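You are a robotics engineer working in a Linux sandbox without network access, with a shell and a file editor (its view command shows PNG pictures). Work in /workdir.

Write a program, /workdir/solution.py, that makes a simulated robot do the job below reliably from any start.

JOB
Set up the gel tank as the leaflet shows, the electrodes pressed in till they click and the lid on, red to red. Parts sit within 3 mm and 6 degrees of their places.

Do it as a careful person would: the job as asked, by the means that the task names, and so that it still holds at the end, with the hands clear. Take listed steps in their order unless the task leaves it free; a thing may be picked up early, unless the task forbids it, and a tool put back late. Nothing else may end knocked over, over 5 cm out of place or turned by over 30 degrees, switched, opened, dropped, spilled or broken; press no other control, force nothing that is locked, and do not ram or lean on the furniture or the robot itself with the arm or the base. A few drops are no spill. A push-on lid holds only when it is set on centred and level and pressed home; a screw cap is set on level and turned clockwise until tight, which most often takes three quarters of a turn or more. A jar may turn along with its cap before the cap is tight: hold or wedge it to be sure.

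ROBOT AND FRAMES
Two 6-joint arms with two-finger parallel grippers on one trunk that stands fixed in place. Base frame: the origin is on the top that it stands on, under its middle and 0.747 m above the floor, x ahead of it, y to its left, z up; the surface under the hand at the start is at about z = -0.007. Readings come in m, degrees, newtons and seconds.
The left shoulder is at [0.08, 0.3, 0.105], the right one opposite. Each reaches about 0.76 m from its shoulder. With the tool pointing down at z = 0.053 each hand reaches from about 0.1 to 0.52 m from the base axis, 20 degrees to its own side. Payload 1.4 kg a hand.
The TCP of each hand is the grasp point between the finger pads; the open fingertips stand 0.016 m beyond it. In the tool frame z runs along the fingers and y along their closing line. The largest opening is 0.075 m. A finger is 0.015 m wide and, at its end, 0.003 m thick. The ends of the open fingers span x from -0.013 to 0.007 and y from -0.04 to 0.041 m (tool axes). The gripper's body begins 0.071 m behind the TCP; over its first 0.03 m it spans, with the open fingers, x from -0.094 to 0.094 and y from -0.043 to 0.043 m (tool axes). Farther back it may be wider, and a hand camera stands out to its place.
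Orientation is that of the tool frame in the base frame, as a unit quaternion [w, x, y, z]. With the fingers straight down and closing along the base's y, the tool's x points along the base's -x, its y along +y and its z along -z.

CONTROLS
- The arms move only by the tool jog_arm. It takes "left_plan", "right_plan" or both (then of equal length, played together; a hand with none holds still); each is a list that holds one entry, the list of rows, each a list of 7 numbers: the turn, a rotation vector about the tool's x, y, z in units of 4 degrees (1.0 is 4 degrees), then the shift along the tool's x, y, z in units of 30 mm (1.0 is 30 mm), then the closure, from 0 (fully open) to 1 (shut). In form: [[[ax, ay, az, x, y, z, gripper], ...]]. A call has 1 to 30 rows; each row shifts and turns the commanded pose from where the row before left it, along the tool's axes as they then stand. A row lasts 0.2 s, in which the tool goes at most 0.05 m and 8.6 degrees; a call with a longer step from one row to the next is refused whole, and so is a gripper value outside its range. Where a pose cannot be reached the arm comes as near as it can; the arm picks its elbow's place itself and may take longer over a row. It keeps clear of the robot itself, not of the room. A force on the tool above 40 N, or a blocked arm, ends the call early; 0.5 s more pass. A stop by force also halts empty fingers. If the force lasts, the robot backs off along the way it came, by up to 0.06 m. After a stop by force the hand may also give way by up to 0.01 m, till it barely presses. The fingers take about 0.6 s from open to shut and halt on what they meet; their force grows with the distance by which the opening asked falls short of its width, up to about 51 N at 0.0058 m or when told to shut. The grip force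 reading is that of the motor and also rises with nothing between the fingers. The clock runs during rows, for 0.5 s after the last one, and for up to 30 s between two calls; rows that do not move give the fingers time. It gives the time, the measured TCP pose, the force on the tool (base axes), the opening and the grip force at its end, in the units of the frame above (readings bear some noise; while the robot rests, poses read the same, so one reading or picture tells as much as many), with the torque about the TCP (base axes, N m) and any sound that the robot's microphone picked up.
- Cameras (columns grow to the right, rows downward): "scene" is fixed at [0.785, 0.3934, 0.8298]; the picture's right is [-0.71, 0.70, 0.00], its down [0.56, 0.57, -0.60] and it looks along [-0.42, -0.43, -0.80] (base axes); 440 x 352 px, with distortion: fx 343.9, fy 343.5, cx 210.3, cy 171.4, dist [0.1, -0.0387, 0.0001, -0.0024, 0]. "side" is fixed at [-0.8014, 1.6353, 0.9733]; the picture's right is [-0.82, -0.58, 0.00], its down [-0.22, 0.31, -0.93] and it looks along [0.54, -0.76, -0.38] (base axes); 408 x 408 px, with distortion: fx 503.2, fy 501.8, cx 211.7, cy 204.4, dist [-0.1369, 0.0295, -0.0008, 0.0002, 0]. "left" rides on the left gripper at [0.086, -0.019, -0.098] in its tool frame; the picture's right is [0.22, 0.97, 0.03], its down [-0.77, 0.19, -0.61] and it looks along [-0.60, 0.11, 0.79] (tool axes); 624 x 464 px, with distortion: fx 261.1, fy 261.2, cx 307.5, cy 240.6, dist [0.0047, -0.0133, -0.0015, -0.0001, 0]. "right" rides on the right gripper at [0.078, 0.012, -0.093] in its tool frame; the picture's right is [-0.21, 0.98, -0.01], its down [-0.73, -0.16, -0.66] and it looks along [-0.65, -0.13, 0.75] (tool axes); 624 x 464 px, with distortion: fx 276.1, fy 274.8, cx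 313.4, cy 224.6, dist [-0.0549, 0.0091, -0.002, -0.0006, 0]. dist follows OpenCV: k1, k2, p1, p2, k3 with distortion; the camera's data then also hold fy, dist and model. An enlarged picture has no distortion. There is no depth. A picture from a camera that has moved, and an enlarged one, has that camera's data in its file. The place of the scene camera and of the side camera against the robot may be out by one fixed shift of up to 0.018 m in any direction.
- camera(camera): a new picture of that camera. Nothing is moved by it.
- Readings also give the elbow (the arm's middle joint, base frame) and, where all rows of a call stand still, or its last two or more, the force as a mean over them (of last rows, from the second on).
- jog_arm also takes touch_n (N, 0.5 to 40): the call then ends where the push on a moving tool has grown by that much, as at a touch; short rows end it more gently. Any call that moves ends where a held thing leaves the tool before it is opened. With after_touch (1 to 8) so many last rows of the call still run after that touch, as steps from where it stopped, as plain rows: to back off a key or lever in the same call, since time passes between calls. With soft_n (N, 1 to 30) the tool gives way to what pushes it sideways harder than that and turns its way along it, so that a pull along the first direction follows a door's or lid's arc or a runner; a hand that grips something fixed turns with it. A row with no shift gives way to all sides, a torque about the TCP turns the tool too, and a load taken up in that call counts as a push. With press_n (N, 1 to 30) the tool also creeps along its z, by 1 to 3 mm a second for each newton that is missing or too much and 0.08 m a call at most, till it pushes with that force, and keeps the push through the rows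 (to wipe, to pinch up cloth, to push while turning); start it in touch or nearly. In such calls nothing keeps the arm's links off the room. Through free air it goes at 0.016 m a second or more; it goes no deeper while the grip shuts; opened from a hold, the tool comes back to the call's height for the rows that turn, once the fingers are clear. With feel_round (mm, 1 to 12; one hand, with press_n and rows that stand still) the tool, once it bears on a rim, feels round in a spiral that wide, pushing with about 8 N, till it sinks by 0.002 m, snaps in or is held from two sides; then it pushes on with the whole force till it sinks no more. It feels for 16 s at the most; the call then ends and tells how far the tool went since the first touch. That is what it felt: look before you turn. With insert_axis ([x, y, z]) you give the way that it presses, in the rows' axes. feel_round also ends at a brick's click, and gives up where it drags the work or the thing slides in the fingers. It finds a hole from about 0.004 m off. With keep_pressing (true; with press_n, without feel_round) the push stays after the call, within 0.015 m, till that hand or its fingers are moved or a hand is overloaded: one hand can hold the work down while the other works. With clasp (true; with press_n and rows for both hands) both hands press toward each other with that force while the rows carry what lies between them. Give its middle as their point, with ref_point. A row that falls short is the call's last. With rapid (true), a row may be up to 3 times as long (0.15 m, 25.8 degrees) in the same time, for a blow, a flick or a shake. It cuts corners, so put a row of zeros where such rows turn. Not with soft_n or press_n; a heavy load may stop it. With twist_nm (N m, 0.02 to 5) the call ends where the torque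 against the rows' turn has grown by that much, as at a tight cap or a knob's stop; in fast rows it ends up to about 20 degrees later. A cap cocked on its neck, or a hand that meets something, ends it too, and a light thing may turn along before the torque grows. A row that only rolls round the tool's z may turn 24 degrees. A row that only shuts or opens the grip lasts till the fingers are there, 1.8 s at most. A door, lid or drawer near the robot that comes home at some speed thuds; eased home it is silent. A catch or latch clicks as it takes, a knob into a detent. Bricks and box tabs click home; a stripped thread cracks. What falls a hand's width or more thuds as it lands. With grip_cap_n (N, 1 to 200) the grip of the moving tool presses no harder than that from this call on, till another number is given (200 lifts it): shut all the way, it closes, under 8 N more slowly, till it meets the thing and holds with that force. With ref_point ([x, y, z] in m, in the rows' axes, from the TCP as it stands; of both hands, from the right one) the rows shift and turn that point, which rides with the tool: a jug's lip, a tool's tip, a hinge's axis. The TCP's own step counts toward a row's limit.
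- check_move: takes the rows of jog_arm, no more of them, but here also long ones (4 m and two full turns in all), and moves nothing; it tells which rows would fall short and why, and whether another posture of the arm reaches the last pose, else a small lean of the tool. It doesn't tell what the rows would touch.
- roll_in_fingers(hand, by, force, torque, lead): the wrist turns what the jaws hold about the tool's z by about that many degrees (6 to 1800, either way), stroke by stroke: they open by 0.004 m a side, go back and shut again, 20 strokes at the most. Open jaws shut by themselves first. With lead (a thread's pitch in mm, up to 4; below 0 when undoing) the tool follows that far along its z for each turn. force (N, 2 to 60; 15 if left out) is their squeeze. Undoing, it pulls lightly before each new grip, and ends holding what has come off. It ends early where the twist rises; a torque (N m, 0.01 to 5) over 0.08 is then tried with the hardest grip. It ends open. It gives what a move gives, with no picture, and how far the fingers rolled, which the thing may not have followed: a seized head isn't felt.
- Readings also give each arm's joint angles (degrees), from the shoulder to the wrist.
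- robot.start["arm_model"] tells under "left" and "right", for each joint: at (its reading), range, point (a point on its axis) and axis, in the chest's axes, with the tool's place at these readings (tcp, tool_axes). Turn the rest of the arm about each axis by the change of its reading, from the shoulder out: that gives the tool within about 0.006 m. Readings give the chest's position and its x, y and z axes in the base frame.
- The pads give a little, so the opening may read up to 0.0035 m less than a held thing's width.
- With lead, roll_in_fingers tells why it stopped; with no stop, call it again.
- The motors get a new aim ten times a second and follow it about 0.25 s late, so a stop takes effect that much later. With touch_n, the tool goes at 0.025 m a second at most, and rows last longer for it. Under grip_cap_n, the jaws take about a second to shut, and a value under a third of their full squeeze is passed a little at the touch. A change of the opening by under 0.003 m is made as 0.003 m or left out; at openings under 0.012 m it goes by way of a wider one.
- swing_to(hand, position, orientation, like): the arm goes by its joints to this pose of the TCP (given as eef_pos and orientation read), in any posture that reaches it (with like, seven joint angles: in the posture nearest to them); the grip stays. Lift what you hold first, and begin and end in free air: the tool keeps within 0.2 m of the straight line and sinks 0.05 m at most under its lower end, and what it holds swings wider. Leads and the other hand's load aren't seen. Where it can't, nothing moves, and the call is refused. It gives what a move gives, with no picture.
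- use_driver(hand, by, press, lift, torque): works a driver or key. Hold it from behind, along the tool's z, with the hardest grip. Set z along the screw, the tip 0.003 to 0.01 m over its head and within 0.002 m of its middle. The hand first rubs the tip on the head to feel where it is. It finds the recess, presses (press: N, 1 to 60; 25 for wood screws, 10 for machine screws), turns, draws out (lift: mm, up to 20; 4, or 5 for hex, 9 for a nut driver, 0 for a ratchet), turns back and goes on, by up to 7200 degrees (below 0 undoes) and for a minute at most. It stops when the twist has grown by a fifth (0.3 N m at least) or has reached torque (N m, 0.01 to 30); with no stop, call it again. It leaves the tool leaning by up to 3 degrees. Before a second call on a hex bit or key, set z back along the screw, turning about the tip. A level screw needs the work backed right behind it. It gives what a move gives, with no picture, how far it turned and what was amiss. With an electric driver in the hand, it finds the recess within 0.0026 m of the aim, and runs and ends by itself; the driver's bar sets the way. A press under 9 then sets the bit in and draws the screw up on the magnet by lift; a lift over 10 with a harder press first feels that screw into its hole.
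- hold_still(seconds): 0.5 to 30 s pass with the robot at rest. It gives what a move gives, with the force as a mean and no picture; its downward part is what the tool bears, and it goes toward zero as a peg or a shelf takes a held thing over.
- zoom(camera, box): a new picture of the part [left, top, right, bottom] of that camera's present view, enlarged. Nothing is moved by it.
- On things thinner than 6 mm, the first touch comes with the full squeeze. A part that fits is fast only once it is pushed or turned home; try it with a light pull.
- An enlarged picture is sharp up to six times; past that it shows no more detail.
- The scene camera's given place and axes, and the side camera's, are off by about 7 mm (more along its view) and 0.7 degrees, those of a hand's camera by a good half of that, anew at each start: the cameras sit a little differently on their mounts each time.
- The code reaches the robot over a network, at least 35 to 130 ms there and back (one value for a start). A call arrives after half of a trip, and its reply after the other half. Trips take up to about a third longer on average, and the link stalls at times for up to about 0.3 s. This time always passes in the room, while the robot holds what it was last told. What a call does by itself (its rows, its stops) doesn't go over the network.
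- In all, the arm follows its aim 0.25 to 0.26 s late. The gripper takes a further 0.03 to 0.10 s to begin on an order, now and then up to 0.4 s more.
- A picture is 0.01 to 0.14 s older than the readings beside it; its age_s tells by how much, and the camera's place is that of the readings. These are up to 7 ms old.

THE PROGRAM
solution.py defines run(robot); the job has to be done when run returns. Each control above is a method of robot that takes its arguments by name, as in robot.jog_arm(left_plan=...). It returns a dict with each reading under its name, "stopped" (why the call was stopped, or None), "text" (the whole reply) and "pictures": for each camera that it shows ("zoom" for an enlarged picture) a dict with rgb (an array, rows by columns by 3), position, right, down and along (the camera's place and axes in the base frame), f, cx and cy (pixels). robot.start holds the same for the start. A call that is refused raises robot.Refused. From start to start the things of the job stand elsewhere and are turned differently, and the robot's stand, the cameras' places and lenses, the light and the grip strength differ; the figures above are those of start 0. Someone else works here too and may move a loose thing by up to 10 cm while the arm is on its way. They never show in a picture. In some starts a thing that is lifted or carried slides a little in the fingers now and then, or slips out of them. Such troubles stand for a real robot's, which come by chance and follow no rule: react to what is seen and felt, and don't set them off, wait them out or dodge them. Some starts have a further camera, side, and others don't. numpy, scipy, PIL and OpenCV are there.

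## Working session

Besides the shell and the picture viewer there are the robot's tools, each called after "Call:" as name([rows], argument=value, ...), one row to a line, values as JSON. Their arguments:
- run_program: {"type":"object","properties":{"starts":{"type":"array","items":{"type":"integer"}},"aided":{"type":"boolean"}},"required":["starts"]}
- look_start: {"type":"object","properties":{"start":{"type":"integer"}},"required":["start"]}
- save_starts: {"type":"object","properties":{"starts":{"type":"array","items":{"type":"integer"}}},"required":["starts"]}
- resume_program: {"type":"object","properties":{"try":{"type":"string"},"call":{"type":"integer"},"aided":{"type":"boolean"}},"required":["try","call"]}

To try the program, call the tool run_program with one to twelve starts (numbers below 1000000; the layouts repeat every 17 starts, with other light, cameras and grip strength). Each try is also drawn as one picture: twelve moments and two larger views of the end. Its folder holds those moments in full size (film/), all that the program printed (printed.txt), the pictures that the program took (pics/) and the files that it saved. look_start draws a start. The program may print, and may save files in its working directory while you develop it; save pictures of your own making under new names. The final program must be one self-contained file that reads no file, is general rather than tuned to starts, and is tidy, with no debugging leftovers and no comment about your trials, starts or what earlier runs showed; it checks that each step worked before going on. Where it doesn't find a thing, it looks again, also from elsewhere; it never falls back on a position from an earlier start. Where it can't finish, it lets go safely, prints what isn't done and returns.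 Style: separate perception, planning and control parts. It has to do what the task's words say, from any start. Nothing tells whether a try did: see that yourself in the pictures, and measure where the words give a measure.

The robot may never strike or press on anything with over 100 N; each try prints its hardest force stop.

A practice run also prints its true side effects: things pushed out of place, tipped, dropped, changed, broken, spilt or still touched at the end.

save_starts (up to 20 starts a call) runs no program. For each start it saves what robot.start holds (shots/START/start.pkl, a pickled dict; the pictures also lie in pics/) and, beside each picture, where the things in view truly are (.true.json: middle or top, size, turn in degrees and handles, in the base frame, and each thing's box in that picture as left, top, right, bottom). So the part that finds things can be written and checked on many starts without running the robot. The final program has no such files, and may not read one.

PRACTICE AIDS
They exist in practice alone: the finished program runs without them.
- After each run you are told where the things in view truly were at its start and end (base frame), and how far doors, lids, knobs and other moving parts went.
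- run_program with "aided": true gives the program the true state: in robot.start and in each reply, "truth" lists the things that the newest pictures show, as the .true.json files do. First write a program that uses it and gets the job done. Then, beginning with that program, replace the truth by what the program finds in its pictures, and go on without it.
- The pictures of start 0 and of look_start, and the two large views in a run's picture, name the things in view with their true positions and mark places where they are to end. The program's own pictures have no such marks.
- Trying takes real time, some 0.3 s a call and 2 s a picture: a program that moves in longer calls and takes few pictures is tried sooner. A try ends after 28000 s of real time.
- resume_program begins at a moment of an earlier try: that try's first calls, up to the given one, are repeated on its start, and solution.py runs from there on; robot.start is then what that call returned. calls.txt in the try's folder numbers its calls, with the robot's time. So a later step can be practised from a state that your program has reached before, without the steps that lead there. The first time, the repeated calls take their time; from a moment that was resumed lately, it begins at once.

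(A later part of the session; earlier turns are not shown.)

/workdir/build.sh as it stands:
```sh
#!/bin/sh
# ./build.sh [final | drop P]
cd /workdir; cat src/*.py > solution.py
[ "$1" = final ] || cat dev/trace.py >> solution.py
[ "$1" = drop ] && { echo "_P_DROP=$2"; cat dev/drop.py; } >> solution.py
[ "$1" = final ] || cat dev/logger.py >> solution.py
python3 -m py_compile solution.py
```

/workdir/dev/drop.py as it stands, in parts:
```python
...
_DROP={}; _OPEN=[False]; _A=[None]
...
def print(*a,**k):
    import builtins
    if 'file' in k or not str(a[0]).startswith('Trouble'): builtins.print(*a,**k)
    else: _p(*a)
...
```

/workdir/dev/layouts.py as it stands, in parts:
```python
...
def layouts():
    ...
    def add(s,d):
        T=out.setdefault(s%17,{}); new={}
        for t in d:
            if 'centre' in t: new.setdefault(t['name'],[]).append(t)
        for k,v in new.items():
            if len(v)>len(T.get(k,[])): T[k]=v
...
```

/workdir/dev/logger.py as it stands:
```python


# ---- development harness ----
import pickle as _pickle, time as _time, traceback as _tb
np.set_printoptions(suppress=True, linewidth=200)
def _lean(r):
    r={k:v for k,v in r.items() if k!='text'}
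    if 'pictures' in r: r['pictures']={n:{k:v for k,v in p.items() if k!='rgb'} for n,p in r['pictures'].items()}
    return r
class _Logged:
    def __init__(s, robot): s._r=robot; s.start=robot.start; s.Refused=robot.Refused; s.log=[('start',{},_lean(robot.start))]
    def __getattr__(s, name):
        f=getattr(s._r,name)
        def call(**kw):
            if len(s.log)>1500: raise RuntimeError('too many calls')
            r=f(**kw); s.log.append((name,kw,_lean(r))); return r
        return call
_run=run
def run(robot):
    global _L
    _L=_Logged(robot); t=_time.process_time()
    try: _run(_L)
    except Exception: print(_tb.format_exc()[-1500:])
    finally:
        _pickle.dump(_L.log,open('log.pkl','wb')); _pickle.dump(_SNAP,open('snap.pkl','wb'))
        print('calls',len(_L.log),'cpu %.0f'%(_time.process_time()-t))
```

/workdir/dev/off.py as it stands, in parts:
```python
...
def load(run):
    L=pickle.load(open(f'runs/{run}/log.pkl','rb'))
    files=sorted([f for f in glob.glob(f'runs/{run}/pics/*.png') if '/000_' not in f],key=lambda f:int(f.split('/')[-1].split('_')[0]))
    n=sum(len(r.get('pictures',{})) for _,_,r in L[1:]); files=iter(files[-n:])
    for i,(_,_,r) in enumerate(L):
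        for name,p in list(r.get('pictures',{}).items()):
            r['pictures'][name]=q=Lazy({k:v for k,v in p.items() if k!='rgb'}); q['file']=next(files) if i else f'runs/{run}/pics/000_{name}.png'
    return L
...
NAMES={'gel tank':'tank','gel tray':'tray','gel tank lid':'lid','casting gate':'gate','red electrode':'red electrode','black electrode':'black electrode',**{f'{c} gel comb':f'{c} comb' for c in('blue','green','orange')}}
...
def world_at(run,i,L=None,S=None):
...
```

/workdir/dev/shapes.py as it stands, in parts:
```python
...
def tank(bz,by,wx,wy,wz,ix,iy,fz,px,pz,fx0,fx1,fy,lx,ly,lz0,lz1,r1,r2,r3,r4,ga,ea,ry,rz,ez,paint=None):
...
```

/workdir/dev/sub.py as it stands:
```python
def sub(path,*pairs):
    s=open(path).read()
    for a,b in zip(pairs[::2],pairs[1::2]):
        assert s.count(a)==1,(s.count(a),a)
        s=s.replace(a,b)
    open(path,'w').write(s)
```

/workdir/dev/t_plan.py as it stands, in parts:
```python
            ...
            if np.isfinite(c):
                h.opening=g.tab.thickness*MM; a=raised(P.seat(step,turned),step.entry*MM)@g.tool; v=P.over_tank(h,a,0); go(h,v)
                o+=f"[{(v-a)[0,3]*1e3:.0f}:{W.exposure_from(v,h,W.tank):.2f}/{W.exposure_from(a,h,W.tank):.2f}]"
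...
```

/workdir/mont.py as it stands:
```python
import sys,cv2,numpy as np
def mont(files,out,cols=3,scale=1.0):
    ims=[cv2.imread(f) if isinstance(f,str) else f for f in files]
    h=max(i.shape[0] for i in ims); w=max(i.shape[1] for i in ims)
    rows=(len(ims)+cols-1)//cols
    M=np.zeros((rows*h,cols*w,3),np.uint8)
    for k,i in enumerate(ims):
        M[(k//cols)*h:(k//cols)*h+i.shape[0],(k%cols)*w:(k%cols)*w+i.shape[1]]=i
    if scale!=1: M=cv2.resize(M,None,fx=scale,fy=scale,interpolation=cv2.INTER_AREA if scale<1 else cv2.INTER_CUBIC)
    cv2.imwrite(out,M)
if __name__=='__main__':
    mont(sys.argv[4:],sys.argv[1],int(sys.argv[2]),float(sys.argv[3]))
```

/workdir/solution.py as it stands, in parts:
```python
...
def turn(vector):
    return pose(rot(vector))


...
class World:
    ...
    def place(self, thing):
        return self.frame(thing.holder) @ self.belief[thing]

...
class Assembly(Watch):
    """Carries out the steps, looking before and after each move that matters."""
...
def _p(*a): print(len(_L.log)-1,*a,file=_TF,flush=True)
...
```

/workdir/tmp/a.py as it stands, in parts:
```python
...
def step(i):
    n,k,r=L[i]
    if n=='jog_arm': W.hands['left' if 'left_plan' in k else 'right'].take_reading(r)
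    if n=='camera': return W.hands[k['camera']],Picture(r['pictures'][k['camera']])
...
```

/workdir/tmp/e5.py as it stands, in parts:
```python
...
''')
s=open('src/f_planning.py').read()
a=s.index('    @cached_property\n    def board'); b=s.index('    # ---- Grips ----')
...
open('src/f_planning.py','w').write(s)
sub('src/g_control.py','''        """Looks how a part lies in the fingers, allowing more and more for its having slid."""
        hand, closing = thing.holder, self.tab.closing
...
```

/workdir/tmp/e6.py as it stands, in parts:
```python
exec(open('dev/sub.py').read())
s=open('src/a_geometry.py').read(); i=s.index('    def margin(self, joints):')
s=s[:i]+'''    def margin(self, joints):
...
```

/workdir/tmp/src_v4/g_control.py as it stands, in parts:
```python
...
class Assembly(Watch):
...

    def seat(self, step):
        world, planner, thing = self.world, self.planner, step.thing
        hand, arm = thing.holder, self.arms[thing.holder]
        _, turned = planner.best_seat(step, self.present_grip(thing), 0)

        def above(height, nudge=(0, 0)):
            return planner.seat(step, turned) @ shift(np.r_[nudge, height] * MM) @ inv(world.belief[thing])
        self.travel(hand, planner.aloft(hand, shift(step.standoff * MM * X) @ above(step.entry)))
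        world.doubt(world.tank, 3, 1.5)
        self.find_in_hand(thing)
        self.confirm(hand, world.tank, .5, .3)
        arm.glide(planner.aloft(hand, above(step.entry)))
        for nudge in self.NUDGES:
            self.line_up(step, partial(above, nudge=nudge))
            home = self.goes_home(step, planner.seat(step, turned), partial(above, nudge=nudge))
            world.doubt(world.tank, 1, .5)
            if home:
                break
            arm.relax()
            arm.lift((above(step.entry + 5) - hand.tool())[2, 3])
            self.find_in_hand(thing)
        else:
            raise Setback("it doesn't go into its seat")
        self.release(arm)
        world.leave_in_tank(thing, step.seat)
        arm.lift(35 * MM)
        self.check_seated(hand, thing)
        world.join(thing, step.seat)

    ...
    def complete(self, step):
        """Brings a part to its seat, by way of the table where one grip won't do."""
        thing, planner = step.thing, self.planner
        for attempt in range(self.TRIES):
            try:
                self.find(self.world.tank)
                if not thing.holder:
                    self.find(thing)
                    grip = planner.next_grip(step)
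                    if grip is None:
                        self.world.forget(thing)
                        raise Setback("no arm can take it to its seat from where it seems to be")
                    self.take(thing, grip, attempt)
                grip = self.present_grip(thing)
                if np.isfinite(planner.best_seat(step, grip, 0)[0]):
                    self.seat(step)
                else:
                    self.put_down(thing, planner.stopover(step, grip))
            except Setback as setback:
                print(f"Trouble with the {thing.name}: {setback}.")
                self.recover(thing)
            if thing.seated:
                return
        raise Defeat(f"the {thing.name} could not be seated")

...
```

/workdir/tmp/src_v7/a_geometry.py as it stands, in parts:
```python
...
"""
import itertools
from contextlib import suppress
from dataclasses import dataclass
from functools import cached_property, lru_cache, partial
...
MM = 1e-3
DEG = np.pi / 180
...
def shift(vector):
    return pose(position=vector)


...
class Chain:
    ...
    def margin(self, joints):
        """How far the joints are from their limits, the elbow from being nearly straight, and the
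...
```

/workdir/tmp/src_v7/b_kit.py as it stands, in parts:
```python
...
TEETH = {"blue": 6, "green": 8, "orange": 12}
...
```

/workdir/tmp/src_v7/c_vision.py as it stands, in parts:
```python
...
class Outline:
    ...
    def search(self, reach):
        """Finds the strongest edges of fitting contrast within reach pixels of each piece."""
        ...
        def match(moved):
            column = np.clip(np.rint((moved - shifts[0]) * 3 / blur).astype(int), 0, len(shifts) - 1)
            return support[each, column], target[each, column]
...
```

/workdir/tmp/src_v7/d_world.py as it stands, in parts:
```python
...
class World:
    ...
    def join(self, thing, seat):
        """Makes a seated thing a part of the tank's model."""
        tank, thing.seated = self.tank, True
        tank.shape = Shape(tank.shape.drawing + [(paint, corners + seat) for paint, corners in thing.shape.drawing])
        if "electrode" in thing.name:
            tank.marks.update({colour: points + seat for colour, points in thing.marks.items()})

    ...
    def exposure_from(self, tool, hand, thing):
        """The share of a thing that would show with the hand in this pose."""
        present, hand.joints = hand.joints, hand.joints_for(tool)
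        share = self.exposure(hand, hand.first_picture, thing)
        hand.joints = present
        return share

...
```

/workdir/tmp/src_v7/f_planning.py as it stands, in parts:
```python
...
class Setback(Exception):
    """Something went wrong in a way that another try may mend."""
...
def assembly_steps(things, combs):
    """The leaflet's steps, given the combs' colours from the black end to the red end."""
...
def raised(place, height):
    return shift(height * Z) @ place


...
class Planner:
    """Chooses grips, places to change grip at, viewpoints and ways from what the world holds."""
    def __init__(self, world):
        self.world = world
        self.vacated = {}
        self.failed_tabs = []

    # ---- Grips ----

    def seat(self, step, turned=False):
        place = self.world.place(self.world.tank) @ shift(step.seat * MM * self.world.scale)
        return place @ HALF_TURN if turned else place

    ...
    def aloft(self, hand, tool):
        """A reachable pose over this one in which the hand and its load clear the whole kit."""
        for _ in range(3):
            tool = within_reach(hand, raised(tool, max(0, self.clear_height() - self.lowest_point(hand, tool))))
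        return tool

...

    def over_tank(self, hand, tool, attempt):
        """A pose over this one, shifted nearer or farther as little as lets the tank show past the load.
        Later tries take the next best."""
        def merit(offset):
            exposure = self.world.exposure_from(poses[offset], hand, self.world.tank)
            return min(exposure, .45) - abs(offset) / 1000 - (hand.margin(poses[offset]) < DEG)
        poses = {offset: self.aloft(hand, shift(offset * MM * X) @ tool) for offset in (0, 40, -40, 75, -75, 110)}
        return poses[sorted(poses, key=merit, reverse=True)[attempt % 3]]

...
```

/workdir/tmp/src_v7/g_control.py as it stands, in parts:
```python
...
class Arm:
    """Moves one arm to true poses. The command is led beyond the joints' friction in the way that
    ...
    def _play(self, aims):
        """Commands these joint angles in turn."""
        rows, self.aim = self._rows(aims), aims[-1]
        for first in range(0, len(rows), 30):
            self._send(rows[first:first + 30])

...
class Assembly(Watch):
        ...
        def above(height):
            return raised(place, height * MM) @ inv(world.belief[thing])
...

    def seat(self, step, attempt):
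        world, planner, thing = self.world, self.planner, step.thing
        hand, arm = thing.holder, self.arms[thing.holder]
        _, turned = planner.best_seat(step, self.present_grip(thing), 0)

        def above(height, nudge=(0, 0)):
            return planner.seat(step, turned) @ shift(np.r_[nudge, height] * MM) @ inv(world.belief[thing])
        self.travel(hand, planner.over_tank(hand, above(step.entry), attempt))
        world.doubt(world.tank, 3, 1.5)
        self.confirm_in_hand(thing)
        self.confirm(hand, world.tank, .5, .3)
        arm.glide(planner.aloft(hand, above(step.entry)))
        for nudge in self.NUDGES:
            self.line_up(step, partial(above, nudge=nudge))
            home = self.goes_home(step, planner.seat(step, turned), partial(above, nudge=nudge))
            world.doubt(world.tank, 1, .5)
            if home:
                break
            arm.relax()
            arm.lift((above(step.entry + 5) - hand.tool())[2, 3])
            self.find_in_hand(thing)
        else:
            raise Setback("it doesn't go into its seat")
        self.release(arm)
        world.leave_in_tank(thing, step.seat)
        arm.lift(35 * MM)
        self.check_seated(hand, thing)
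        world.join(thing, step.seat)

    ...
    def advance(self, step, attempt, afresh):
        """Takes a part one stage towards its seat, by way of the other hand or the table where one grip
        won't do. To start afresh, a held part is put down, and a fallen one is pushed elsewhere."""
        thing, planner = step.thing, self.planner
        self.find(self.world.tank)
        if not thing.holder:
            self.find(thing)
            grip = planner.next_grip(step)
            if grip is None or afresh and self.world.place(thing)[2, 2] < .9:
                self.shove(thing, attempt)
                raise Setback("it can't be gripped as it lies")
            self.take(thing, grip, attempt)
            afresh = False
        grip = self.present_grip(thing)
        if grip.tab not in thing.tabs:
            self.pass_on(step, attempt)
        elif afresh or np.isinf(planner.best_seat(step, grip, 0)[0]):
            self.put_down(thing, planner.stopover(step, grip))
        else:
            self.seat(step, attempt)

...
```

View /workdir/tmp/m.png

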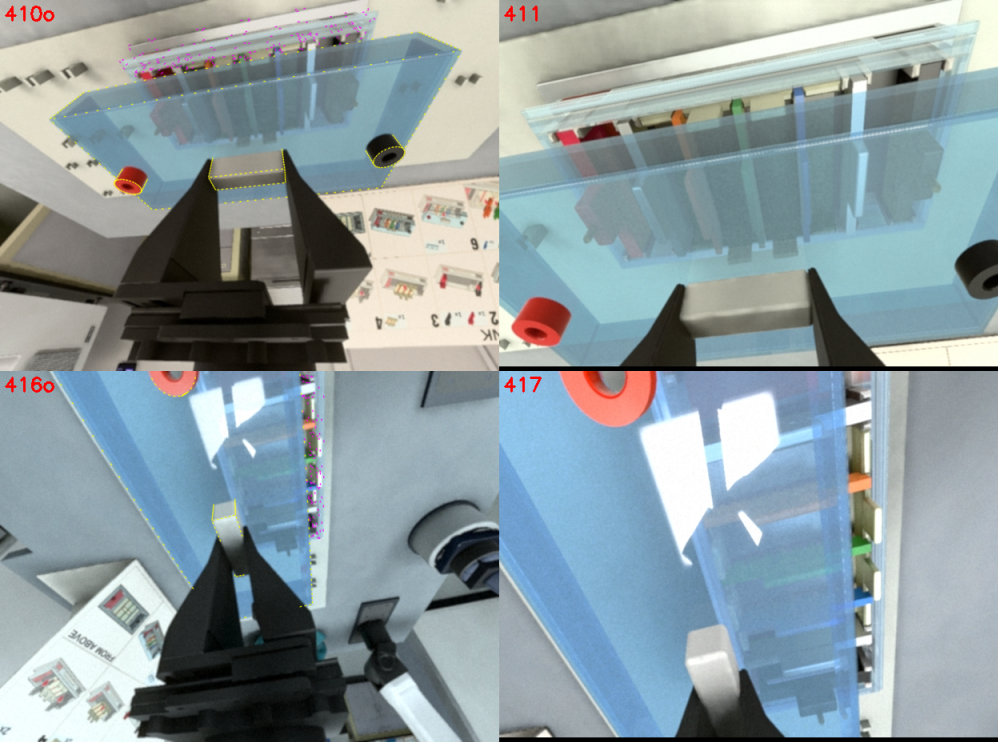

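```bash
cd /workdir; export OMP_NUM_THREADS=1; cat > tmp/q10.py <<'E'
exec(open('dev/off.py').read())
import re
for d in sorted(glob.glob('runs/02[89]_*')):
    run=d[5:]; T=open(d+'/trace.txt').read().split('\n')
    k=[i for i,l in enumerate(T) if 'in hand' in l][-1]
    ls=[l for l in T[k:] if re.search('look|zoom',l)]
    i=int(ls[0].split()[0]); W,h,P=world_at(run,i); Pl=Planner(W); lid=W.things['lid']; step=assembly_steps(W.things,list(TEETH))[-1]
    tool=raised(Pl.seat(step),11*MM)@inv(W.belief[lid])
    o=''
    for off in (-75,-40,0,40,75,110):
        p=Pl.aloft(h,shift(off*MM*X)@tool); o+=' %.2f%s'%(W.exposure_from(p,h,W.tank),'!' if h.margin(p)<DEG else ' ')
    print(run[9:],h.side[0],round(h.opening*1e3),o,'at',round((h.tool()-tool)[0,3]*1e3),' '.join(m.group(1) for l in ls[:8] if (m:=re.search(r'tank([+-][\d./]+)',l))))
E
python3 tmp/q10.py
```

```text
40 r 13  0.24  0.00  0.00  0.03  0.32  0.48  at 76 +0.47/54 +0.44/51 +0.48/78
56 r 13  0.00  0.00  0.00  0.32  0.58  0.92  at 74 +0.46/95 +0.46/94 +0.40/117
65 r 13  0.29  0.00  0.00  0.21  0.50  0.80  at 107 +0.40/99 +0.43/95 +0.47/137
66 l 13  0.13  0.00  0.00  0.04  0.32  0.50  at 107 +0.48/85 +0.46/98 +0.47/125
67 r 13  0.00  0.00  0.00  0.21  0.48  0.68  at 108 +0.48/118 +0.51/112 +0.49/140
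68 l 13  0.04  0.00  0.00  0.01  0.25  0.32  at 75 -0.36/43 +0.37/43 +0.42/62
69 r 13  0.14  0.00  0.00  0.02  0.31  0.46  at 112 +0.37/78 +0.37/79 +0.39/105
70 r 13  0.00  0.00  0.00  0.00  0.20  0.52  at 110 +0.43/56 +0.44/56 +0.51/87
71 r 14  0.20  0.00  0.00  0.06  0.33  0.50  at 75 +0.45/49 +0.43/50 +0.43/79
72 r 14  0.03  0.00  0.00  0.26  0.46  0.73  at 109 +0.45/139 +0.43/134 +0.44/180
73 r 13  0.00  0.00  0.00  0.37  0.63  0.99  at 76 +0.47/93 +0.47/94 -0.45/118
74 r 13  0.18  0.00  0.00  0.20  0.41  0.69  at 41 -0.18/28 -0.19/28 -0.30/40 +0.47/114 +0.44/140
75 r 13  0.24  0.00  0.00  0.08  0.39  0.62  at 73 +0.43/54 +0.43/52 +0.42/75
76 r 13  0.34  0.00  0.00  0.21  0.52  0.88  at 110 +0.43/120 +0.44/117 +0.50/160
77 r 13  0.26  0.00  0.00  0.06  0.45  0.69  at 109 +0.43/97 +0.40/101 +0.41/127
78 r 12  0.24  0.00  0.00  0.18  0.36  0.62  at 75 +0.43/62 +0.41/63 +0.41/87
79 r 13  0.09  0.00  0.00  0.13  0.39  0.54  at 74 +0.44/51 +0.44/55 +0.41/83
81 r 13  0.17  0.00  0.00  0.28  0.50  0.83  at 110 +0.41/141 +0.40/146 +0.35/187
82 r 12  0.31  0.00  0.00  0.06  0.36  0.56  at 74 +0.38/57 -0.35/50 +0.48/75
83 l 13  0.03  0.00  0.00  0.16  0.36  0.58  at 108 +0.48/119 +0.45/122 +0.45/185
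84 r 49  0.00  0.00  0.28  0.30  0.39  0.20  at 2 -0.32/51 -0.32/51 -0.31/66 +0.47/124 +0.45/112
85 l 13  0.13  0.00  0.00  0.00  0.28  0.44  at 109 +0.45/73 +0.44/79 +0.42/110
```

```bash
cd /workdir; export OMP_NUM_THREADS=1; cat > tmp/e7.py <<'E'
exec(open('dev/sub.py').read())
sub('src/a_geometry.py','import itertools\n','import itertools\nfrom collections import Counter\n')
sub('src/f_planning.py','''        self.failed_tabs = []
''','''        self.failed_tabs = []
        self.visits = Counter()
''','def over_tank(self, hand, tool, attempt):','def over_tank(self, hand, tool):','Later tries take the next best.','Later visits with the same load take the next best.',
'''        return poses[sorted(poses, key=merit, reverse=True)[attempt % 3]]''','''        rank = self.visits[self.world.load(hand)] % 3
        self.visits[self.world.load(hand)] += 1
        return poses[sorted(poses, key=merit, reverse=True)[rank]]''')
sub('src/g_control.py','def seat(self, step, attempt):','def seat(self, step):','planner.over_tank(hand, above(step.entry), attempt)','planner.over_tank(hand, above(step.entry))','self.seat(step, attempt)','self.seat(step)')
E
python3 tmp/e7.py; grep -n "seat\b\|over_tank" dev/drop.py dev/t_plan.py | head; sed -i 's/P.over_tank(h,a,0)/P.over_tank(h,a)/' dev/t_plan.py
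cat > tmp/q11.py <<'E'
exec(open('dev/off.py').read())
import re
from layouts import layouts
LL=layouts()
for d in sorted(glob.glob('runs/02[0489]_*')):
    s=int(d.split('start')[1]); T=LL[s%17]; seen=set()
    for l in open(d+'/trace.txt'):
        m=re.match(r'\d+ TAKE (.*) (left|right) .*\[(.*)\]',l)
        if m and m[1] not in seen:
            seen.add(m[1]); p=np.array(m[3].split(),float)[:2]
            ts=[t for n,ts in T.items() if NAMES.get(n)==('gate' if 'gate' in m[1] else m[1]) for t in ts]
            e=min([norm(np.array(t['centre'][:2])*1e3-p) for t in ts],default=0)
            if e>11: print(d,m[1],round(e))
E
python3 tmp/q11.py; cat dev/drop.py
```

```text
dev/t_plan.py:36:            c,turned=P.best_seat(step,g,0)
dev/t_plan.py:38:                h.opening=g.tab.thickness*MM; a=raised(P.seat(step,turned),step.entry*MM)@g.tool; v=P.over_tank(h,a,0); go(h,v)
dev/t_plan.py:40:            if np.isfinite(c): go(h,P.seat(step,turned)@g.tool); W.leave_in_tank(th,step.seat); W.join(th,step.seat); break


# ---- development: forced drops ----
_DROP={}; _OPEN=[False]; _A=[None]
_wrap(Assembly,'run',before=lambda s:_setup(s))
def _setup(s):
    global _rng
    _A[0]=s; _rng=np.random.default_rng(int(s.robot.start['pictures']['left']['rgb'].sum())%100000)
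    for n in s.world.things: _DROP[n]=_rng.random()<_P_DROP*(.4 if 'elec' in n or 'gate' in n else 1)
_rows0,_follow0=Arm._rows,Arm.follow
def _rows(s,aims):
    rows=_rows0(s,aims)
    if _OPEN[0]:
        for r in rows[-3:]: r[6]=float(1-(s.hand.opening+.008)/.075)
    return rows
def _follow(s,poses,touching=False):
    load=_A[0].world.load(s.hand)
    if load and _DROP[load.name] and len(poses)>7 and not touching:
        _DROP[load.name]=False; n=int(_rng.integers(3,len(poses)+1)) if _rng.random()<.4 else int(_rng.integers(3,min(11,len(poses))))
        _OPEN[0]=True; _follow0(s,poses[:n]); _OPEN[0]=False; _p('DROP',load.name,n,len(poses)); s._play([s.aim]*3)
        raise Setback('drop')
    _follow0(s,poses,touching)
Arm._rows,Arm.follow=_rows,_follow
def print(*a,**k):
    import builtins
    if 'file' in k or not str(a[0]).startswith('Trouble'): builtins.print(*a,**k)
    else: _p(*a)
_complete0=Assembly.complete
Assembly.TRIES=9
def _complete(s,step):
    try: _complete0(s,step)
    except Defeat as e:
        print('SKIP',e); _p('Trouble SKIP',e); s.withdraw(step)
        if step.thing.name=='tray' or 'seen' in str(e): raise
Assembly.complete=_complete
```

```bash
cd /workdir; cat > dev/move.py <<'E'


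# ---- development: pretend that things were moved ----
_MOVED=set(); _rng=np.random.default_rng()
def _mislead(s,th):
    W=s.world; a=_rng.uniform(0,6.28); d=_rng.uniform(.02,.1)*np.array([np.cos(a),np.sin(a),0])
    if W.place(th)[0,3]+d[0]<.21: d[0]*=-1
    W.belief.mean[th]=shift(d)@W.belief.mean[th]@turn(_rng.normal(0,8)*DEG*Z); _p('DROP moved',th.name,(d*1e3).round())
_take0,_seat0=Assembly.take,Assembly.seat
def _take(s,th,g,a):
    if th not in _MOVED and _rng.random()<.7: _mislead(s,th)
    _MOVED.add(th); _take0(s,th,g,a)
def _seat(s,step):
    if step.thing.name not in _MOVED and _rng.random()<.3: _mislead(s,s.world.tank)
    _MOVED.add(step.thing.name); _seat0(s,step)
Assembly.take,Assembly.seat=_take,_seat
def print(*a,**k):
    import builtins
    if 'file' in k or not str(a[0]).startswith('Trouble'): builtins.print(*a,**k)
    else: _p(*a)
E
sed -i 's|^\[ "$1" = drop \].*|&\n[ "$1" = move ] \&\& cat dev/move.py >> solution.py|' build.sh; ./build.sh move; tail -5 build.sh
```

```text
[ "$1" = final ] || cat dev/trace.py >> solution.py
[ "$1" = drop ] && { echo "_P_DROP=$2"; cat dev/drop.py; } >> solution.py
[ "$1" = move ] && cat dev/move.py >> solution.py
[ "$1" = final ] || cat dev/logger.py >> solution.py
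python3 -m py_compile solution.py
```

Call:
run_program(starts=[86,87,88,89], aided=true)

```text
start 86: the program ran to its end; ended at 658 s after 562 calls; force stops 0; side effects: none; picture: runs/030_start86/film.png
truly, at the start (base frame, m): gel tray middle [0.359, -0.267, 0.02], turned 92.0 degrees; casting gate middle [0.36, -0.456, 0.021], turned -67.0 degrees; casting gate middle [0.33, -0.516, 0.021], turned 80.0 degrees; blue gel comb middle [0.219, -0.439, 0.022], turned -94.0 degrees; green gel comb middle [0.205, -0.39, 0.018], turned 75.0 degrees; orange gel comb middle [0.224, -0.353, 0.022], turned 86.0 degrees; gel tank lid middle [0.366, 0.053, 0.026], turned -94.0 degrees; black electrode middle [0.253, 0.067, 0.034], turned -94.0 degrees; red electrode middle [0.257, 0.021, 0.034], turned 84.0 degrees; teal lab t-shirt middle [0.327, 0.337, 0.037], its own corners (two of the hem, then the upper outer ends) [[0.375, 0.432, -0.007], [0.355, 0.402, -0.007], [0.293, 0.437, 0.022], [0.307, 0.434, -0.005]], the middle of its top edge [0.302, 0.28, 0.07], 13% lying open; gel tank leaflet middle [0.584, 0.093, 0.124], turned -100.0 degrees; yellow tube case middle [0.195, -0.652, -0.183], turned -94.0 degrees; small gel pack middle [0.093, -0.607, -0.184]; teal sample box right front ear middle [0.117, -0.542, -0.192], turned to -0.0 degrees (shut 90.0, open 0.0); orange tube case middle [0.365, -0.606, -0.183], turned 75.0 degrees; teal sample box front wall middle [0.127, -0.428, -0.192], turned to -0.0 degrees (shut 90.0, open 0.0)
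truly, at the end (base frame, m): gel tray middle [0.242, -0.177, 0.043], turned -94.0 degrees; casting gate middle [0.246, -0.123, 0.044], turned -94.0 degrees; casting gate middle [0.239, -0.232, 0.044], turned 85.0 degrees; blue gel comb middle [0.244, -0.148, 0.047], turned -94.0 degrees; green gel comb middle [0.243, -0.177, 0.047], turned 86.0 degrees; orange gel comb middle [0.24, -0.205, 0.047], turned 86.0 degrees; gel tank lid middle [0.243, -0.177, 0.066], turned -94.0 degrees; black electrode middle [0.249, -0.09, 0.045], turned -94.0 degrees; red electrode middle [0.237, -0.264, 0.045], turned 86.0 degrees; teal lab t-shirt middle [0.327, 0.337, 0.038], its own corners (two of the hem, then the upper outer ends) [[0.375, 0.431, -0.007], [0.355, 0.402, -0.007], [0.293, 0.437, 0.022], [0.307, 0.434, -0.004]], the middle of its top edge [0.301, 0.28, 0.071], 13% lying open; gel tank middle [0.243, -0.177, 0.023], turned -94.0 degrees; gel tank kit board middle [0.295, -0.181, 0.007], turned -94.0 degrees; gel tank leaflet middle [0.584, 0.093, 0.124], turned -100.0 degrees
truly, parts that move: teal sample box right front ear turns from 90 (shut) to 0 (open) degrees: -0 at the start, -0 to -0 on the way, -0 at the end; teal sample box front wall turns from 90 (shut) to 0 (open) degrees: -0 at the start, -0 to -0 on the way, -0 at the end; teal sample box left front ear turns from 90 (shut) to 0 (open) degrees: -0 at the start, -0 to -0 on the way, -0 at the end; teal sample box wall top turns from 90 (shut) to 0 (open) degrees: -0 at the start, -0 to -0 on the way, -0 at the end; teal sample box inner wall turns from 90 (shut) to 0 (open) degrees: 0 at the start, 0 to 0 on the way, 0 at the end
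calls 563 cpu 73

start 87: the program ran to its end; ended at 690 s after 536 calls; force stops 0; side effects: none; picture: runs/030_start87/film.png
truly, at the start (base frame, m): gel tray middle [0.427, -0.318, 0.02], turned -170.0 degrees; casting gate middle [0.373, -0.47, 0.021], turned 89.0 degrees; casting gate middle [0.384, -0.51, 0.021], turned 62.0 degrees; blue gel comb middle [0.249, -0.453, 0.022], turned -91.0 degrees; green gel comb middle [0.251, -0.367, 0.022], turned 89.0 degrees; orange gel comb middle [0.265, -0.385, 0.018], turned 89.0 degrees; gel tank lid middle [0.38, 0.031, 0.025], turned 97.0 degrees; black electrode middle [0.261, 0.054, 0.033], turned -91.0 degrees; red electrode middle [0.259, -0.008, 0.033], turned 89.0 degrees; teal lab t-shirt middle [0.322, 0.327, 0.037], its own corners (two of the hem, then the upper outer ends) [[0.366, 0.424, -0.007], [0.348, 0.393, -0.007], [0.285, 0.425, 0.022], [0.298, 0.424, -0.005]], the middle of its top edge [0.3, 0.27, 0.07], 13% lying open; gel tank leaflet middle [0.579, 0.097, 0.124], turned -94.0 degrees; vacuum manifold kit board middle [0.495, 0.05, -0.183], turned -91.0 degrees; manifold base middle [0.56, 0.04, -0.153], turned -91.0 degrees
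truly, at the end (base frame, m): gel tray middle [0.262, -0.191, 0.043], turned -91.0 degrees; casting gate middle [0.262, -0.136, 0.044], turned 89.0 degrees; casting gate middle [0.261, -0.245, 0.044], turned 88.0 degrees; blue gel comb middle [0.263, -0.162, 0.046], turned -91.0 degrees; green gel comb middle [0.263, -0.191, 0.046], turned 89.0 degrees; orange gel comb middle [0.262, -0.219, 0.046], turned 89.0 degrees; gel tank lid middle [0.261, -0.19, 0.065], turned -92.0 degrees; black electrode middle [0.264, -0.103, 0.045], turned -92.0 degrees; red electrode middle [0.26, -0.277, 0.045], turned 88.0 degrees; teal lab t-shirt middle [0.322, 0.327, 0.037], its own corners (two of the hem, then the upper outer ends) [[0.366, 0.424, -0.007], [0.348, 0.393, -0.008], [0.285, 0.425, 0.022], [0.298, 0.423, -0.005]], the middle of its top edge [0.3, 0.27, 0.071], 13% lying open; gel tank middle [0.262, -0.19, 0.023], turned -91.0 degrees; gel tank kit board middle [0.314, -0.191, 0.006], turned -91.0 degrees; gel tank leaflet middle [0.579, 0.097, 0.124], turned -94.0 degrees
calls 537 cpu 100

start 88: the program ran to its end; ended at 608 s after 485 calls; force stops 0; side effects: none; picture: runs/030_start88/film.png
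truly, at the start (base frame, m): gel tray middle [0.561, -0.551, 0.014], turned 154.0 degrees; casting gate middle [0.422, -0.433, 0.023], turned 63.0 degrees; casting gate middle [0.434, -0.481, 0.023], turned 95.0 degrees; blue gel comb middle [0.3, -0.435, 0.024], turned -85.0 degrees; green gel comb middle [0.296, -0.355, 0.02], turned 95.0 degrees; orange gel comb middle [0.278, -0.381, 0.02], turned -93.0 degrees; gel tank lid middle [0.388, 0.091, 0.027], turned 95.0 degrees; black electrode middle [0.258, 0.092, 0.036], turned -85.0 degrees; red electrode middle [0.263, 0.028, 0.036], turned 95.0 degrees; teal lab t-shirt middle [0.295, 0.36, 0.038], its own corners (two of the hem, then the upper outer ends) [[0.329, 0.461, -0.006], [0.313, 0.428, -0.007], [0.247, 0.454, 0.023], [0.261, 0.453, -0.004]], the middle of its top edge [0.278, 0.3, 0.071], 12% lying open; gel tank leaflet middle [0.576, 0.185, 0.125], turned -89.0 degrees; small gel pack middle [0.2, -0.62, -0.184]; yellow tube case middle [0.306, -0.619, -0.182], turned -81.0 degrees
truly, at the end (base frame, m): gel tray middle [0.286, -0.161, 0.046], turned -86.0 degrees; casting gate middle [0.281, -0.104, 0.047], turned 95.0 degrees; casting gate middle [0.29, -0.217, 0.047], turned 95.0 degrees; blue gel comb middle [0.284, -0.132, 0.05], turned -85.0 degrees; green gel comb middle [0.286, -0.161, 0.05], turned 94.0 degrees; orange gel comb middle [0.288, -0.191, 0.05], turned -86.0 degrees; gel tank lid middle [0.285, -0.162, 0.069], turned -86.0 degrees; black electrode middle [0.278, -0.07, 0.048], turned 95.0 degrees; red electrode middle [0.292, -0.251, 0.048], turned 94.0 degrees; teal lab t-shirt middle [0.295, 0.36, 0.038], its own corners (two of the hem, then the upper outer ends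) [[0.329, 0.461, -0.006], [0.313, 0.428, -0.007], [0.248, 0.454, 0.022], [0.261, 0.453, -0.004]], the middle of its top edge [0.278, 0.3, 0.071], 12% lying open; gel tank middle [0.285, -0.161, 0.025], turned -85.0 degrees; gel tank kit board middle [0.34, -0.156, 0.008], turned -85.0 degrees; gel tank leaflet middle [0.576, 0.185, 0.125], turned -89.0 degrees
calls 486 cpu 79

start 89: the program ran to its end; ended at 728 s after 559 calls; force stops 0; side effects: none; picture: runs/030_start89/film.png
truly, at the start (base frame, m): gel tray middle [0.476, -0.252, 0.023], turned -55.0 degrees; casting gate middle [0.375, -0.391, 0.026], turned -120.0 degrees; casting gate middle [0.399, -0.43, 0.026], turned 83.0 degrees; blue gel comb middle [0.268, -0.385, 0.027], turned -91.0 degrees; green gel comb middle [0.26, -0.314, 0.023], turned 99.0 degrees; orange gel comb middle [0.269, -0.341, 0.027], turned 89.0 degrees; gel tank lid middle [0.429, 0.107, 0.03], turned 104.0 degrees; black electrode middle [0.28, 0.137, 0.038], turned -91.0 degrees; red electrode middle [0.288, 0.084, 0.038], turned 101.0 degrees; teal lab t-shirt middle [0.343, 0.402, 0.04], its own corners (two of the hem, then the upper outer ends) [[0.387, 0.499, -0.003], [0.369, 0.469, -0.003], [0.306, 0.501, 0.026], [0.319, 0.499, -0.001]], the middle of its top edge [0.32, 0.343, 0.073], 13% lying open; gel tank kit board middle [0.335, -0.116, 0.011], turned -91.0 degrees; gel tank middle [0.281, -0.115, 0.028], turned -91.0 degrees; gel tank leaflet middle [0.632, 0.155, 0.128], turned -92.0 degrees; vacuum manifold kit board middle [0.516, 0.125, -0.179], turned -91.0 degrees; orange tube case middle [0.411, -0.561, -0.18], turned -119.0 degrees; yellow tube case middle [0.244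, -0.57, -0.18], turned -95.0 degrees
truly, at the end (base frame, m): gel tray middle [0.281, -0.115, 0.048], turned 88.0 degrees; casting gate middle [0.28, -0.171, 0.049], turned -92.0 degrees; casting gate middle [0.282, -0.058, 0.049], turned 89.0 degrees; blue gel comb middle [0.283, -0.086, 0.052], turned -92.0 degrees; green gel comb middle [0.281, -0.115, 0.052], turned 88.0 degrees; orange gel comb middle [0.281, -0.145, 0.052], turned 88.0 degrees; gel tank lid middle [0.281, -0.115, 0.071], turned -91.0 degrees; black electrode middle [0.283, -0.025, 0.051], turned -91.0 degrees; red electrode middle [0.279, -0.204, 0.051], turned 89.0 degrees; teal lab t-shirt middle [0.343, 0.403, 0.041], its own corners (two of the hem, then the upper outer ends) [[0.387, 0.499, -0.003], [0.369, 0.469, -0.004], [0.306, 0.501, 0.026], [0.319, 0.499, -0.001]], the middle of its top edge [0.32, 0.344, 0.073], 13% lying open; gel tank middle [0.281, -0.114, 0.028], turned -91.0 degrees; gel tank kit board middle [0.335, -0.116, 0.011], turned -91.0 degrees; gel tank leaflet middle [0.632, 0.155, 0.128], turned -92.0 degrees
calls 560 cpu 89
```

```bash
cd /workdir; for s in 86 87 88 89; do grep -c "DROP moved" runs/030_start$s/trace.txt; done; grep -h Trouble runs/030*/trace.txt | sed 's/.*: //; s/the [a-z ]* \(isn\|has\)/\1/' | sort | uniq -c; cat >> dev/drop.py <<'E'
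_lift0=Arm.lift
def _lift(s,height):
    load=_A[0].world.load(s.hand)
    if load and _DROP[load.name] and _rng.random()<.6:
        _DROP[load.name]=False
        _OPEN[0]=True; _lift0(s,height+_rng.uniform(0,.02)); _OPEN[0]=False; _p('DROP',load.name,'lift'); s._play([s.aim]*3)
        raise Setback('drop')
    _lift0(s,height)
Arm.lift=_lift
E
sed -i "s/\*(.4 if 'elec' in n or 'gate' in n else 1)//; s/TRIES=9/TRIES=12/" dev/drop.py; ./build.sh drop .8
```

```text
7
11
6
10
      1 has moved.
     34 isn't where it was.
      1 it can't be made out in the fingers.
      1 the fingers missed it.
```

Call:
run_program(starts=[90,91,92,93,94], aided=true)

```text
start 90: the program ran to its end; ended at 1064 s after 849 calls; force stops 0; side effects: none; picture: runs/031_start90/film.png
truly, at the start (base frame, m): gel tray middle [0.499, -0.221, 0.025], turned -94.0 degrees; casting gate middle [0.44, -0.423, 0.029], turned -47.0 degrees; casting gate middle [0.443, -0.474, 0.029], turned 96.0 degrees; blue gel comb middle [0.315, -0.433, 0.03], turned -84.0 degrees; green gel comb middle [0.307, -0.348, 0.03], turned 96.0 degrees; orange gel comb middle [0.303, -0.38, 0.026], turned 95.0 degrees; gel tank lid middle [0.428, 0.028, 0.033], turned 103.0 degrees; black electrode middle [0.266, 0.066, 0.041], turned -84.0 degrees; red electrode middle [0.276, 0.014, 0.041], turned 109.0 degrees; teal lab t-shirt middle [0.294, 0.348, 0.045], its own corners (two of the hem, then the upper outer ends) [[0.326, 0.449, 0.001], [0.311, 0.416, 0.001], [0.245, 0.44, 0.03], [0.259, 0.44, 0.003]], the middle of its top edge [0.278, 0.287, 0.078], 12% lying open; gel tank kit board middle [0.348, -0.168, 0.014], turned -84.0 degrees; gel tank middle [0.296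, -0.173, 0.031], turned -84.0 degrees; gel tank leaflet middle [0.603, 0.158, 0.132], turned -84.0 degrees
truly, at the end (base frame, m): gel tray middle [0.297, -0.174, 0.05], turned 95.0 degrees; casting gate middle [0.292, -0.119, 0.051], turned -84.0 degrees; casting gate middle [0.302, -0.227, 0.051], turned 95.0 degrees; blue gel comb middle [0.293, -0.146, 0.054], turned -85.0 degrees; green gel comb middle [0.297, -0.174, 0.054], turned 95.0 degrees; orange gel comb middle [0.299, -0.202, 0.054], turned 95.0 degrees; gel tank lid middle [0.296, -0.174, 0.073], turned -84.0 degrees; black electrode middle [0.288, -0.088, 0.053], turned -84.0 degrees; red electrode middle [0.305, -0.259, 0.053], turned 95.0 degrees; teal lab t-shirt middle [0.294, 0.348, 0.045], its own corners (two of the hem, then the upper outer ends) [[0.326, 0.449, 0.001], [0.311, 0.416, 0.001], [0.245, 0.44, 0.03], [0.259, 0.44, 0.003]], the middle of its top edge [0.278, 0.287, 0.078], 12% lying open; gel tank middle [0.296, -0.173, 0.031], turned -84.0 degrees; gel tank kit board middle [0.348, -0.168, 0.014], turned -84.0 degrees; gel tank leaflet middle [0.603, 0.158, 0.132], turned -84.0 degrees
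calls 850 cpu 145

start 91: the program ran to its end; ended at 859 s after 704 calls; force stops 0; side effects: none; picture: runs/031_start91/film.png
truly, at the start (base frame, m): gel tray middle [0.518, -0.3, 0.015], turned 177.0 degrees; casting gate middle [0.406, -0.434, 0.024], turned 95.0 degrees; casting gate middle [0.403, -0.492, 0.024], turned 59.0 degrees; blue gel comb middle [0.275, -0.442, 0.025], turned -88.0 degrees; green gel comb middle [0.271, -0.367, 0.021], turned 91.0 degrees; orange gel comb middle [0.273, -0.398, 0.025], turned 92.0 degrees; gel tank lid middle [0.4, 0.067, 0.029], turned 98.0 degrees; black electrode middle [0.256, 0.074, 0.037], turned -88.0 degrees; red electrode middle [0.263, 0.027, 0.037], turned 96.0 degrees; teal lab t-shirt middle [0.303, 0.346, 0.04], its own corners (two of the hem, then the upper outer ends) [[0.341, 0.445, -0.004], [0.324, 0.413, -0.004], [0.259, 0.442, 0.025], [0.273, 0.441, -0.002]], the middle of its top edge [0.283, 0.286, 0.072], 12% lying open; gel tank leaflet middle [0.601, 0.156, 0.127], turned -91.0 degrees; manifold base middle [0.559, 0.073, -0.148], turned -88.0 degrees; vacuum manifold kit board middle [0.491, 0.079, -0.18], turned -88.0 degrees; gel tank middle [0.272, -0.174, 0.026], turned -88.0 degrees; gel tank kit board middle [0.325, -0.172, 0.01], turned -88.0 degrees
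truly, at the end (base frame, m): gel tray middle [0.271, -0.174, 0.047], turned -88.0 degrees; casting gate middle [0.27, -0.118, 0.048], turned 92.0 degrees; casting gate middle [0.274, -0.23, 0.048], turned 92.0 degrees; blue gel comb middle [0.27, -0.145, 0.05], turned -88.0 degrees; green gel comb middle [0.271, -0.174, 0.05], turned 92.0 degrees; orange gel comb middle [0.273, -0.203, 0.05], turned 92.0 degrees; gel tank lid middle [0.272, -0.174, 0.069], turned -88.0 degrees; black electrode middle [0.268, -0.085, 0.049], turned 92.0 degrees; red electrode middle [0.275, -0.262, 0.049], turned -88.0 degrees; teal lab t-shirt middle [0.302, 0.346, 0.04], its own corners (two of the hem, then the upper outer ends) [[0.341, 0.445, -0.004], [0.324, 0.413, -0.005], [0.259, 0.442, 0.025], [0.273, 0.441, -0.002]], the middle of its top edge [0.283, 0.287, 0.073], 12% lying open; gel tank middle [0.272, -0.174, 0.026], turned -88.0 degrees; gel tank kit board middle [0.325, -0.172, 0.01], turned -88.0 degrees; gel tank leaflet middle [0.601, 0.156, 0.127], turned -91.0 degrees
calls 705 cpu 104

start 92: the program ran to its end; ended at 979 s after 720 calls; force stops 0; side effects: none; picture: runs/031_start92/film.png
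truly, at the start (base frame, m): gel tray middle [0.47, -0.299, 0.023], turned 50.0 degrees; casting gate middle [0.416, -0.374, 0.024], turned 111.0 degrees; casting gate middle [0.406, -0.421, 0.024], turned 99.0 degrees; blue gel comb middle [0.282, -0.392, 0.025], turned -88.0 degrees; green gel comb middle [0.279, -0.304, 0.025], turned 92.0 degrees; orange gel comb middle [0.281, -0.348, 0.025], turned 92.0 degrees; gel tank lid middle [0.371, 0.119, 0.029], turned 96.0 degrees; black electrode middle [0.263, 0.122, 0.037], turned -88.0 degrees; red electrode middle [0.266, 0.059, 0.037], turned 92.0 degrees; teal lab t-shirt middle [0.31, 0.395, 0.04], its own corners (two of the hem, then the upper outer ends) [[0.348, 0.494, -0.004], [0.331, 0.462, -0.004], [0.266, 0.491, 0.025], [0.28, 0.49, -0.002]], the middle of its top edge [0.29, 0.336, 0.073], 12% lying open; gel tank leaflet middle [0.602, 0.215, 0.127], turned -84.0 degrees; gel tank kit board middle [0.333, -0.123, 0.01], turned -88.0 degrees; gel tank middle [0.279, -0.125, 0.026], turned -88.0 degrees
truly, at the end (base frame, m): gel tray middle [0.28, -0.125, 0.047], turned 92.0 degrees; casting gate middle [0.277, -0.07, 0.048], turned 92.0 degrees; casting gate middle [0.282, -0.18, 0.048], turned 92.0 degrees; blue gel comb middle [0.279, -0.095, 0.05], turned -88.0 degrees; green gel comb middle [0.28, -0.124, 0.05], turned 92.0 degrees; orange gel comb middle [0.281, -0.154, 0.05], turned 92.0 degrees; gel tank lid middle [0.279, -0.125, 0.069], turned -88.0 degrees; black electrode middle [0.276, -0.037, 0.049], turned -88.0 degrees; red electrode middle [0.283, -0.213, 0.049], turned 92.0 degrees; teal lab t-shirt middle [0.31, 0.395, 0.04], its own corners (two of the hem, then the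 upper outer ends) [[0.348, 0.494, -0.004], [0.331, 0.462, -0.004], [0.266, 0.49, 0.025], [0.28, 0.49, -0.002]], the middle of its top edge [0.29, 0.336, 0.073], 12% lying open; gel tank middle [0.279, -0.125, 0.026], turned -88.0 degrees; gel tank kit board middle [0.333, -0.123, 0.01], turned -88.0 degrees; gel tank leaflet middle [0.602, 0.215, 0.127], turned -84.0 degrees
calls 721 cpu 221

start 93: the program ran to its end; ended at 858 s after 670 calls; force stops 0; side effects: none; picture: runs/031_start93/film.png
truly, at the start (base frame, m): gel tray middle [0.493, -0.267, 0.021], turned -23.0 degrees; casting gate middle [0.449, -0.393, 0.022], turned -56.0 degrees; casting gate middle [0.461, -0.435, 0.022], turned 98.0 degrees; blue gel comb middle [0.315, -0.395, 0.023], turned -84.0 degrees; green gel comb middle [0.31, -0.343, 0.021], turned 82.0 degrees; orange gel comb middle [0.306, -0.309, 0.023], turned 96.0 degrees; gel tank lid middle [0.374, 0.113, 0.027], turned 98.0 degrees; black electrode middle [0.261, 0.111, 0.035], turned -84.0 degrees; red electrode middle [0.267, 0.049, 0.035], turned 96.0 degrees; teal lab t-shirt middle [0.287, 0.389, 0.038], its own corners (two of the hem, then the upper outer ends) [[0.318, 0.491, -0.006], [0.304, 0.458, -0.006], [0.237, 0.481, 0.023], [0.251, 0.482, -0.003]], the middle of its top edge [0.272, 0.329, 0.071], 12% lying open; gel tank kit board middle [0.346, -0.126, 0.008], turned -84.0 degrees; gel tank middle [0.294, -0.132, 0.024], turned -84.0 degrees; gel tank leaflet middle [0.601, 0.173, 0.125], turned -83.0 degrees; manifold base middle [0.56, 0.135, -0.151], turned -84.0 degrees; vacuum manifold kit board middle [0.494, 0.136, -0.181], turned -84.0 degrees
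truly, at the end (base frame, m): gel tray middle [0.294, -0.132, 0.044], turned 96.0 degrees; casting gate middle [0.288, -0.077, 0.045], turned -84.0 degrees; casting gate middle [0.3, -0.186, 0.045], turned -84.0 degrees; blue gel comb middle [0.291, -0.103, 0.048], turned -84.0 degrees; green gel comb middle [0.293, -0.132, 0.048], turned 96.0 degrees; orange gel comb middle [0.297, -0.161, 0.048], turned 96.0 degrees; gel tank lid middle [0.293, -0.133, 0.067], turned -84.0 degrees; black electrode middle [0.284, -0.045, 0.047], turned 96.0 degrees; red electrode middle [0.303, -0.218, 0.047], turned 96.0 degrees; teal lab t-shirt middle [0.287, 0.389, 0.038], its own corners (two of the hem, then the upper outer ends) [[0.318, 0.491, -0.006], [0.304, 0.458, -0.006], [0.237, 0.481, 0.023], [0.251, 0.482, -0.003]], the middle of its top edge [0.272, 0.329, 0.071], 12% lying open; gel tank middle [0.294, -0.132, 0.024], turned -84.0 degrees; gel tank kit board middle [0.346, -0.126, 0.008], turned -84.0 degrees; gel tank leaflet middle [0.601, 0.173, 0.125], turned -83.0 degrees
calls 671 cpu 125

start 94: the program ran to its end; ended at 1554 s after 980 calls; force stops 0; side effects: none; picture: runs/031_start94/film.png
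truly, at the start (base frame, m): gel tray middle [0.496, -0.214, 0.018], turned -59.0 degrees; casting gate middle [0.394, -0.399, 0.022], turned 81.0 degrees; casting gate middle [0.426, -0.438, 0.022], turned -79.0 degrees; blue gel comb middle [0.285, -0.413, 0.023], turned -85.0 degrees; green gel comb middle [0.285, -0.336, 0.019], turned 80.0 degrees; orange gel comb middle [0.263, -0.379, 0.019], turned 104.0 degrees; gel tank lid middle [0.359, 0.083, 0.026], turned 86.0 degrees; black electrode middle [0.243, 0.085, 0.034], turned -85.0 degrees; red electrode middle [0.243, 0.047, 0.034], turned 97.0 degrees; teal lab t-shirt middle [0.275, 0.366, 0.038], its own corners (two of the hem, then the upper outer ends) [[0.308, 0.467, -0.005], [0.293, 0.435, -0.005], [0.227, 0.46, 0.024], [0.241, 0.46, -0.003]], the middle of its top edge [0.257, 0.303, 0.069], 13% lying open; gel tank leaflet middle [0.562, 0.173, 0.126], turned -77.0 degrees; gel tank kit board middle [0.321, -0.15, 0.008], turned -85.0 degrees; gel tank middle [0.27, -0.154, 0.024], turned -85.0 degrees
truly, at the end (base frame, m): gel tray middle [0.27, -0.155, 0.044], turned -85.0 degrees; casting gate middle [0.274, -0.208, 0.045], turned 95.0 degrees; casting gate middle [0.265, -0.101, 0.045], turned -85.0 degrees; blue gel comb middle [0.124, -0.384, -0.005], turned -42.0 degrees; green gel comb middle [0.27, -0.155, 0.048], turned 95.0 degrees; orange gel comb middle [0.273, -0.183, 0.048], turned 95.0 degrees; gel tank lid middle [0.269, -0.155, 0.066], turned -85.0 degrees; black electrode middle [0.263, -0.069, 0.046], turned -85.0 degrees; red electrode middle [0.277, -0.24, 0.046], turned 94.0 degrees; teal lab t-shirt middle [0.275, 0.366, 0.038], its own corners (two of the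 hem, then the upper outer ends) [[0.308, 0.467, -0.005], [0.293, 0.435, -0.005], [0.227, 0.46, 0.024], [0.241, 0.46, -0.003]], the middle of its top edge [0.257, 0.303, 0.069], 13% lying open; gel tank middle [0.27, -0.154, 0.024], turned -85.0 degrees; gel tank kit board middle [0.321, -0.15, 0.008], turned -85.0 degrees; gel tank leaflet middle [0.562, 0.173, 0.126], turned -77.0 degrees
SKIP the blue comb could not be seated
calls 981 cpu 303
```

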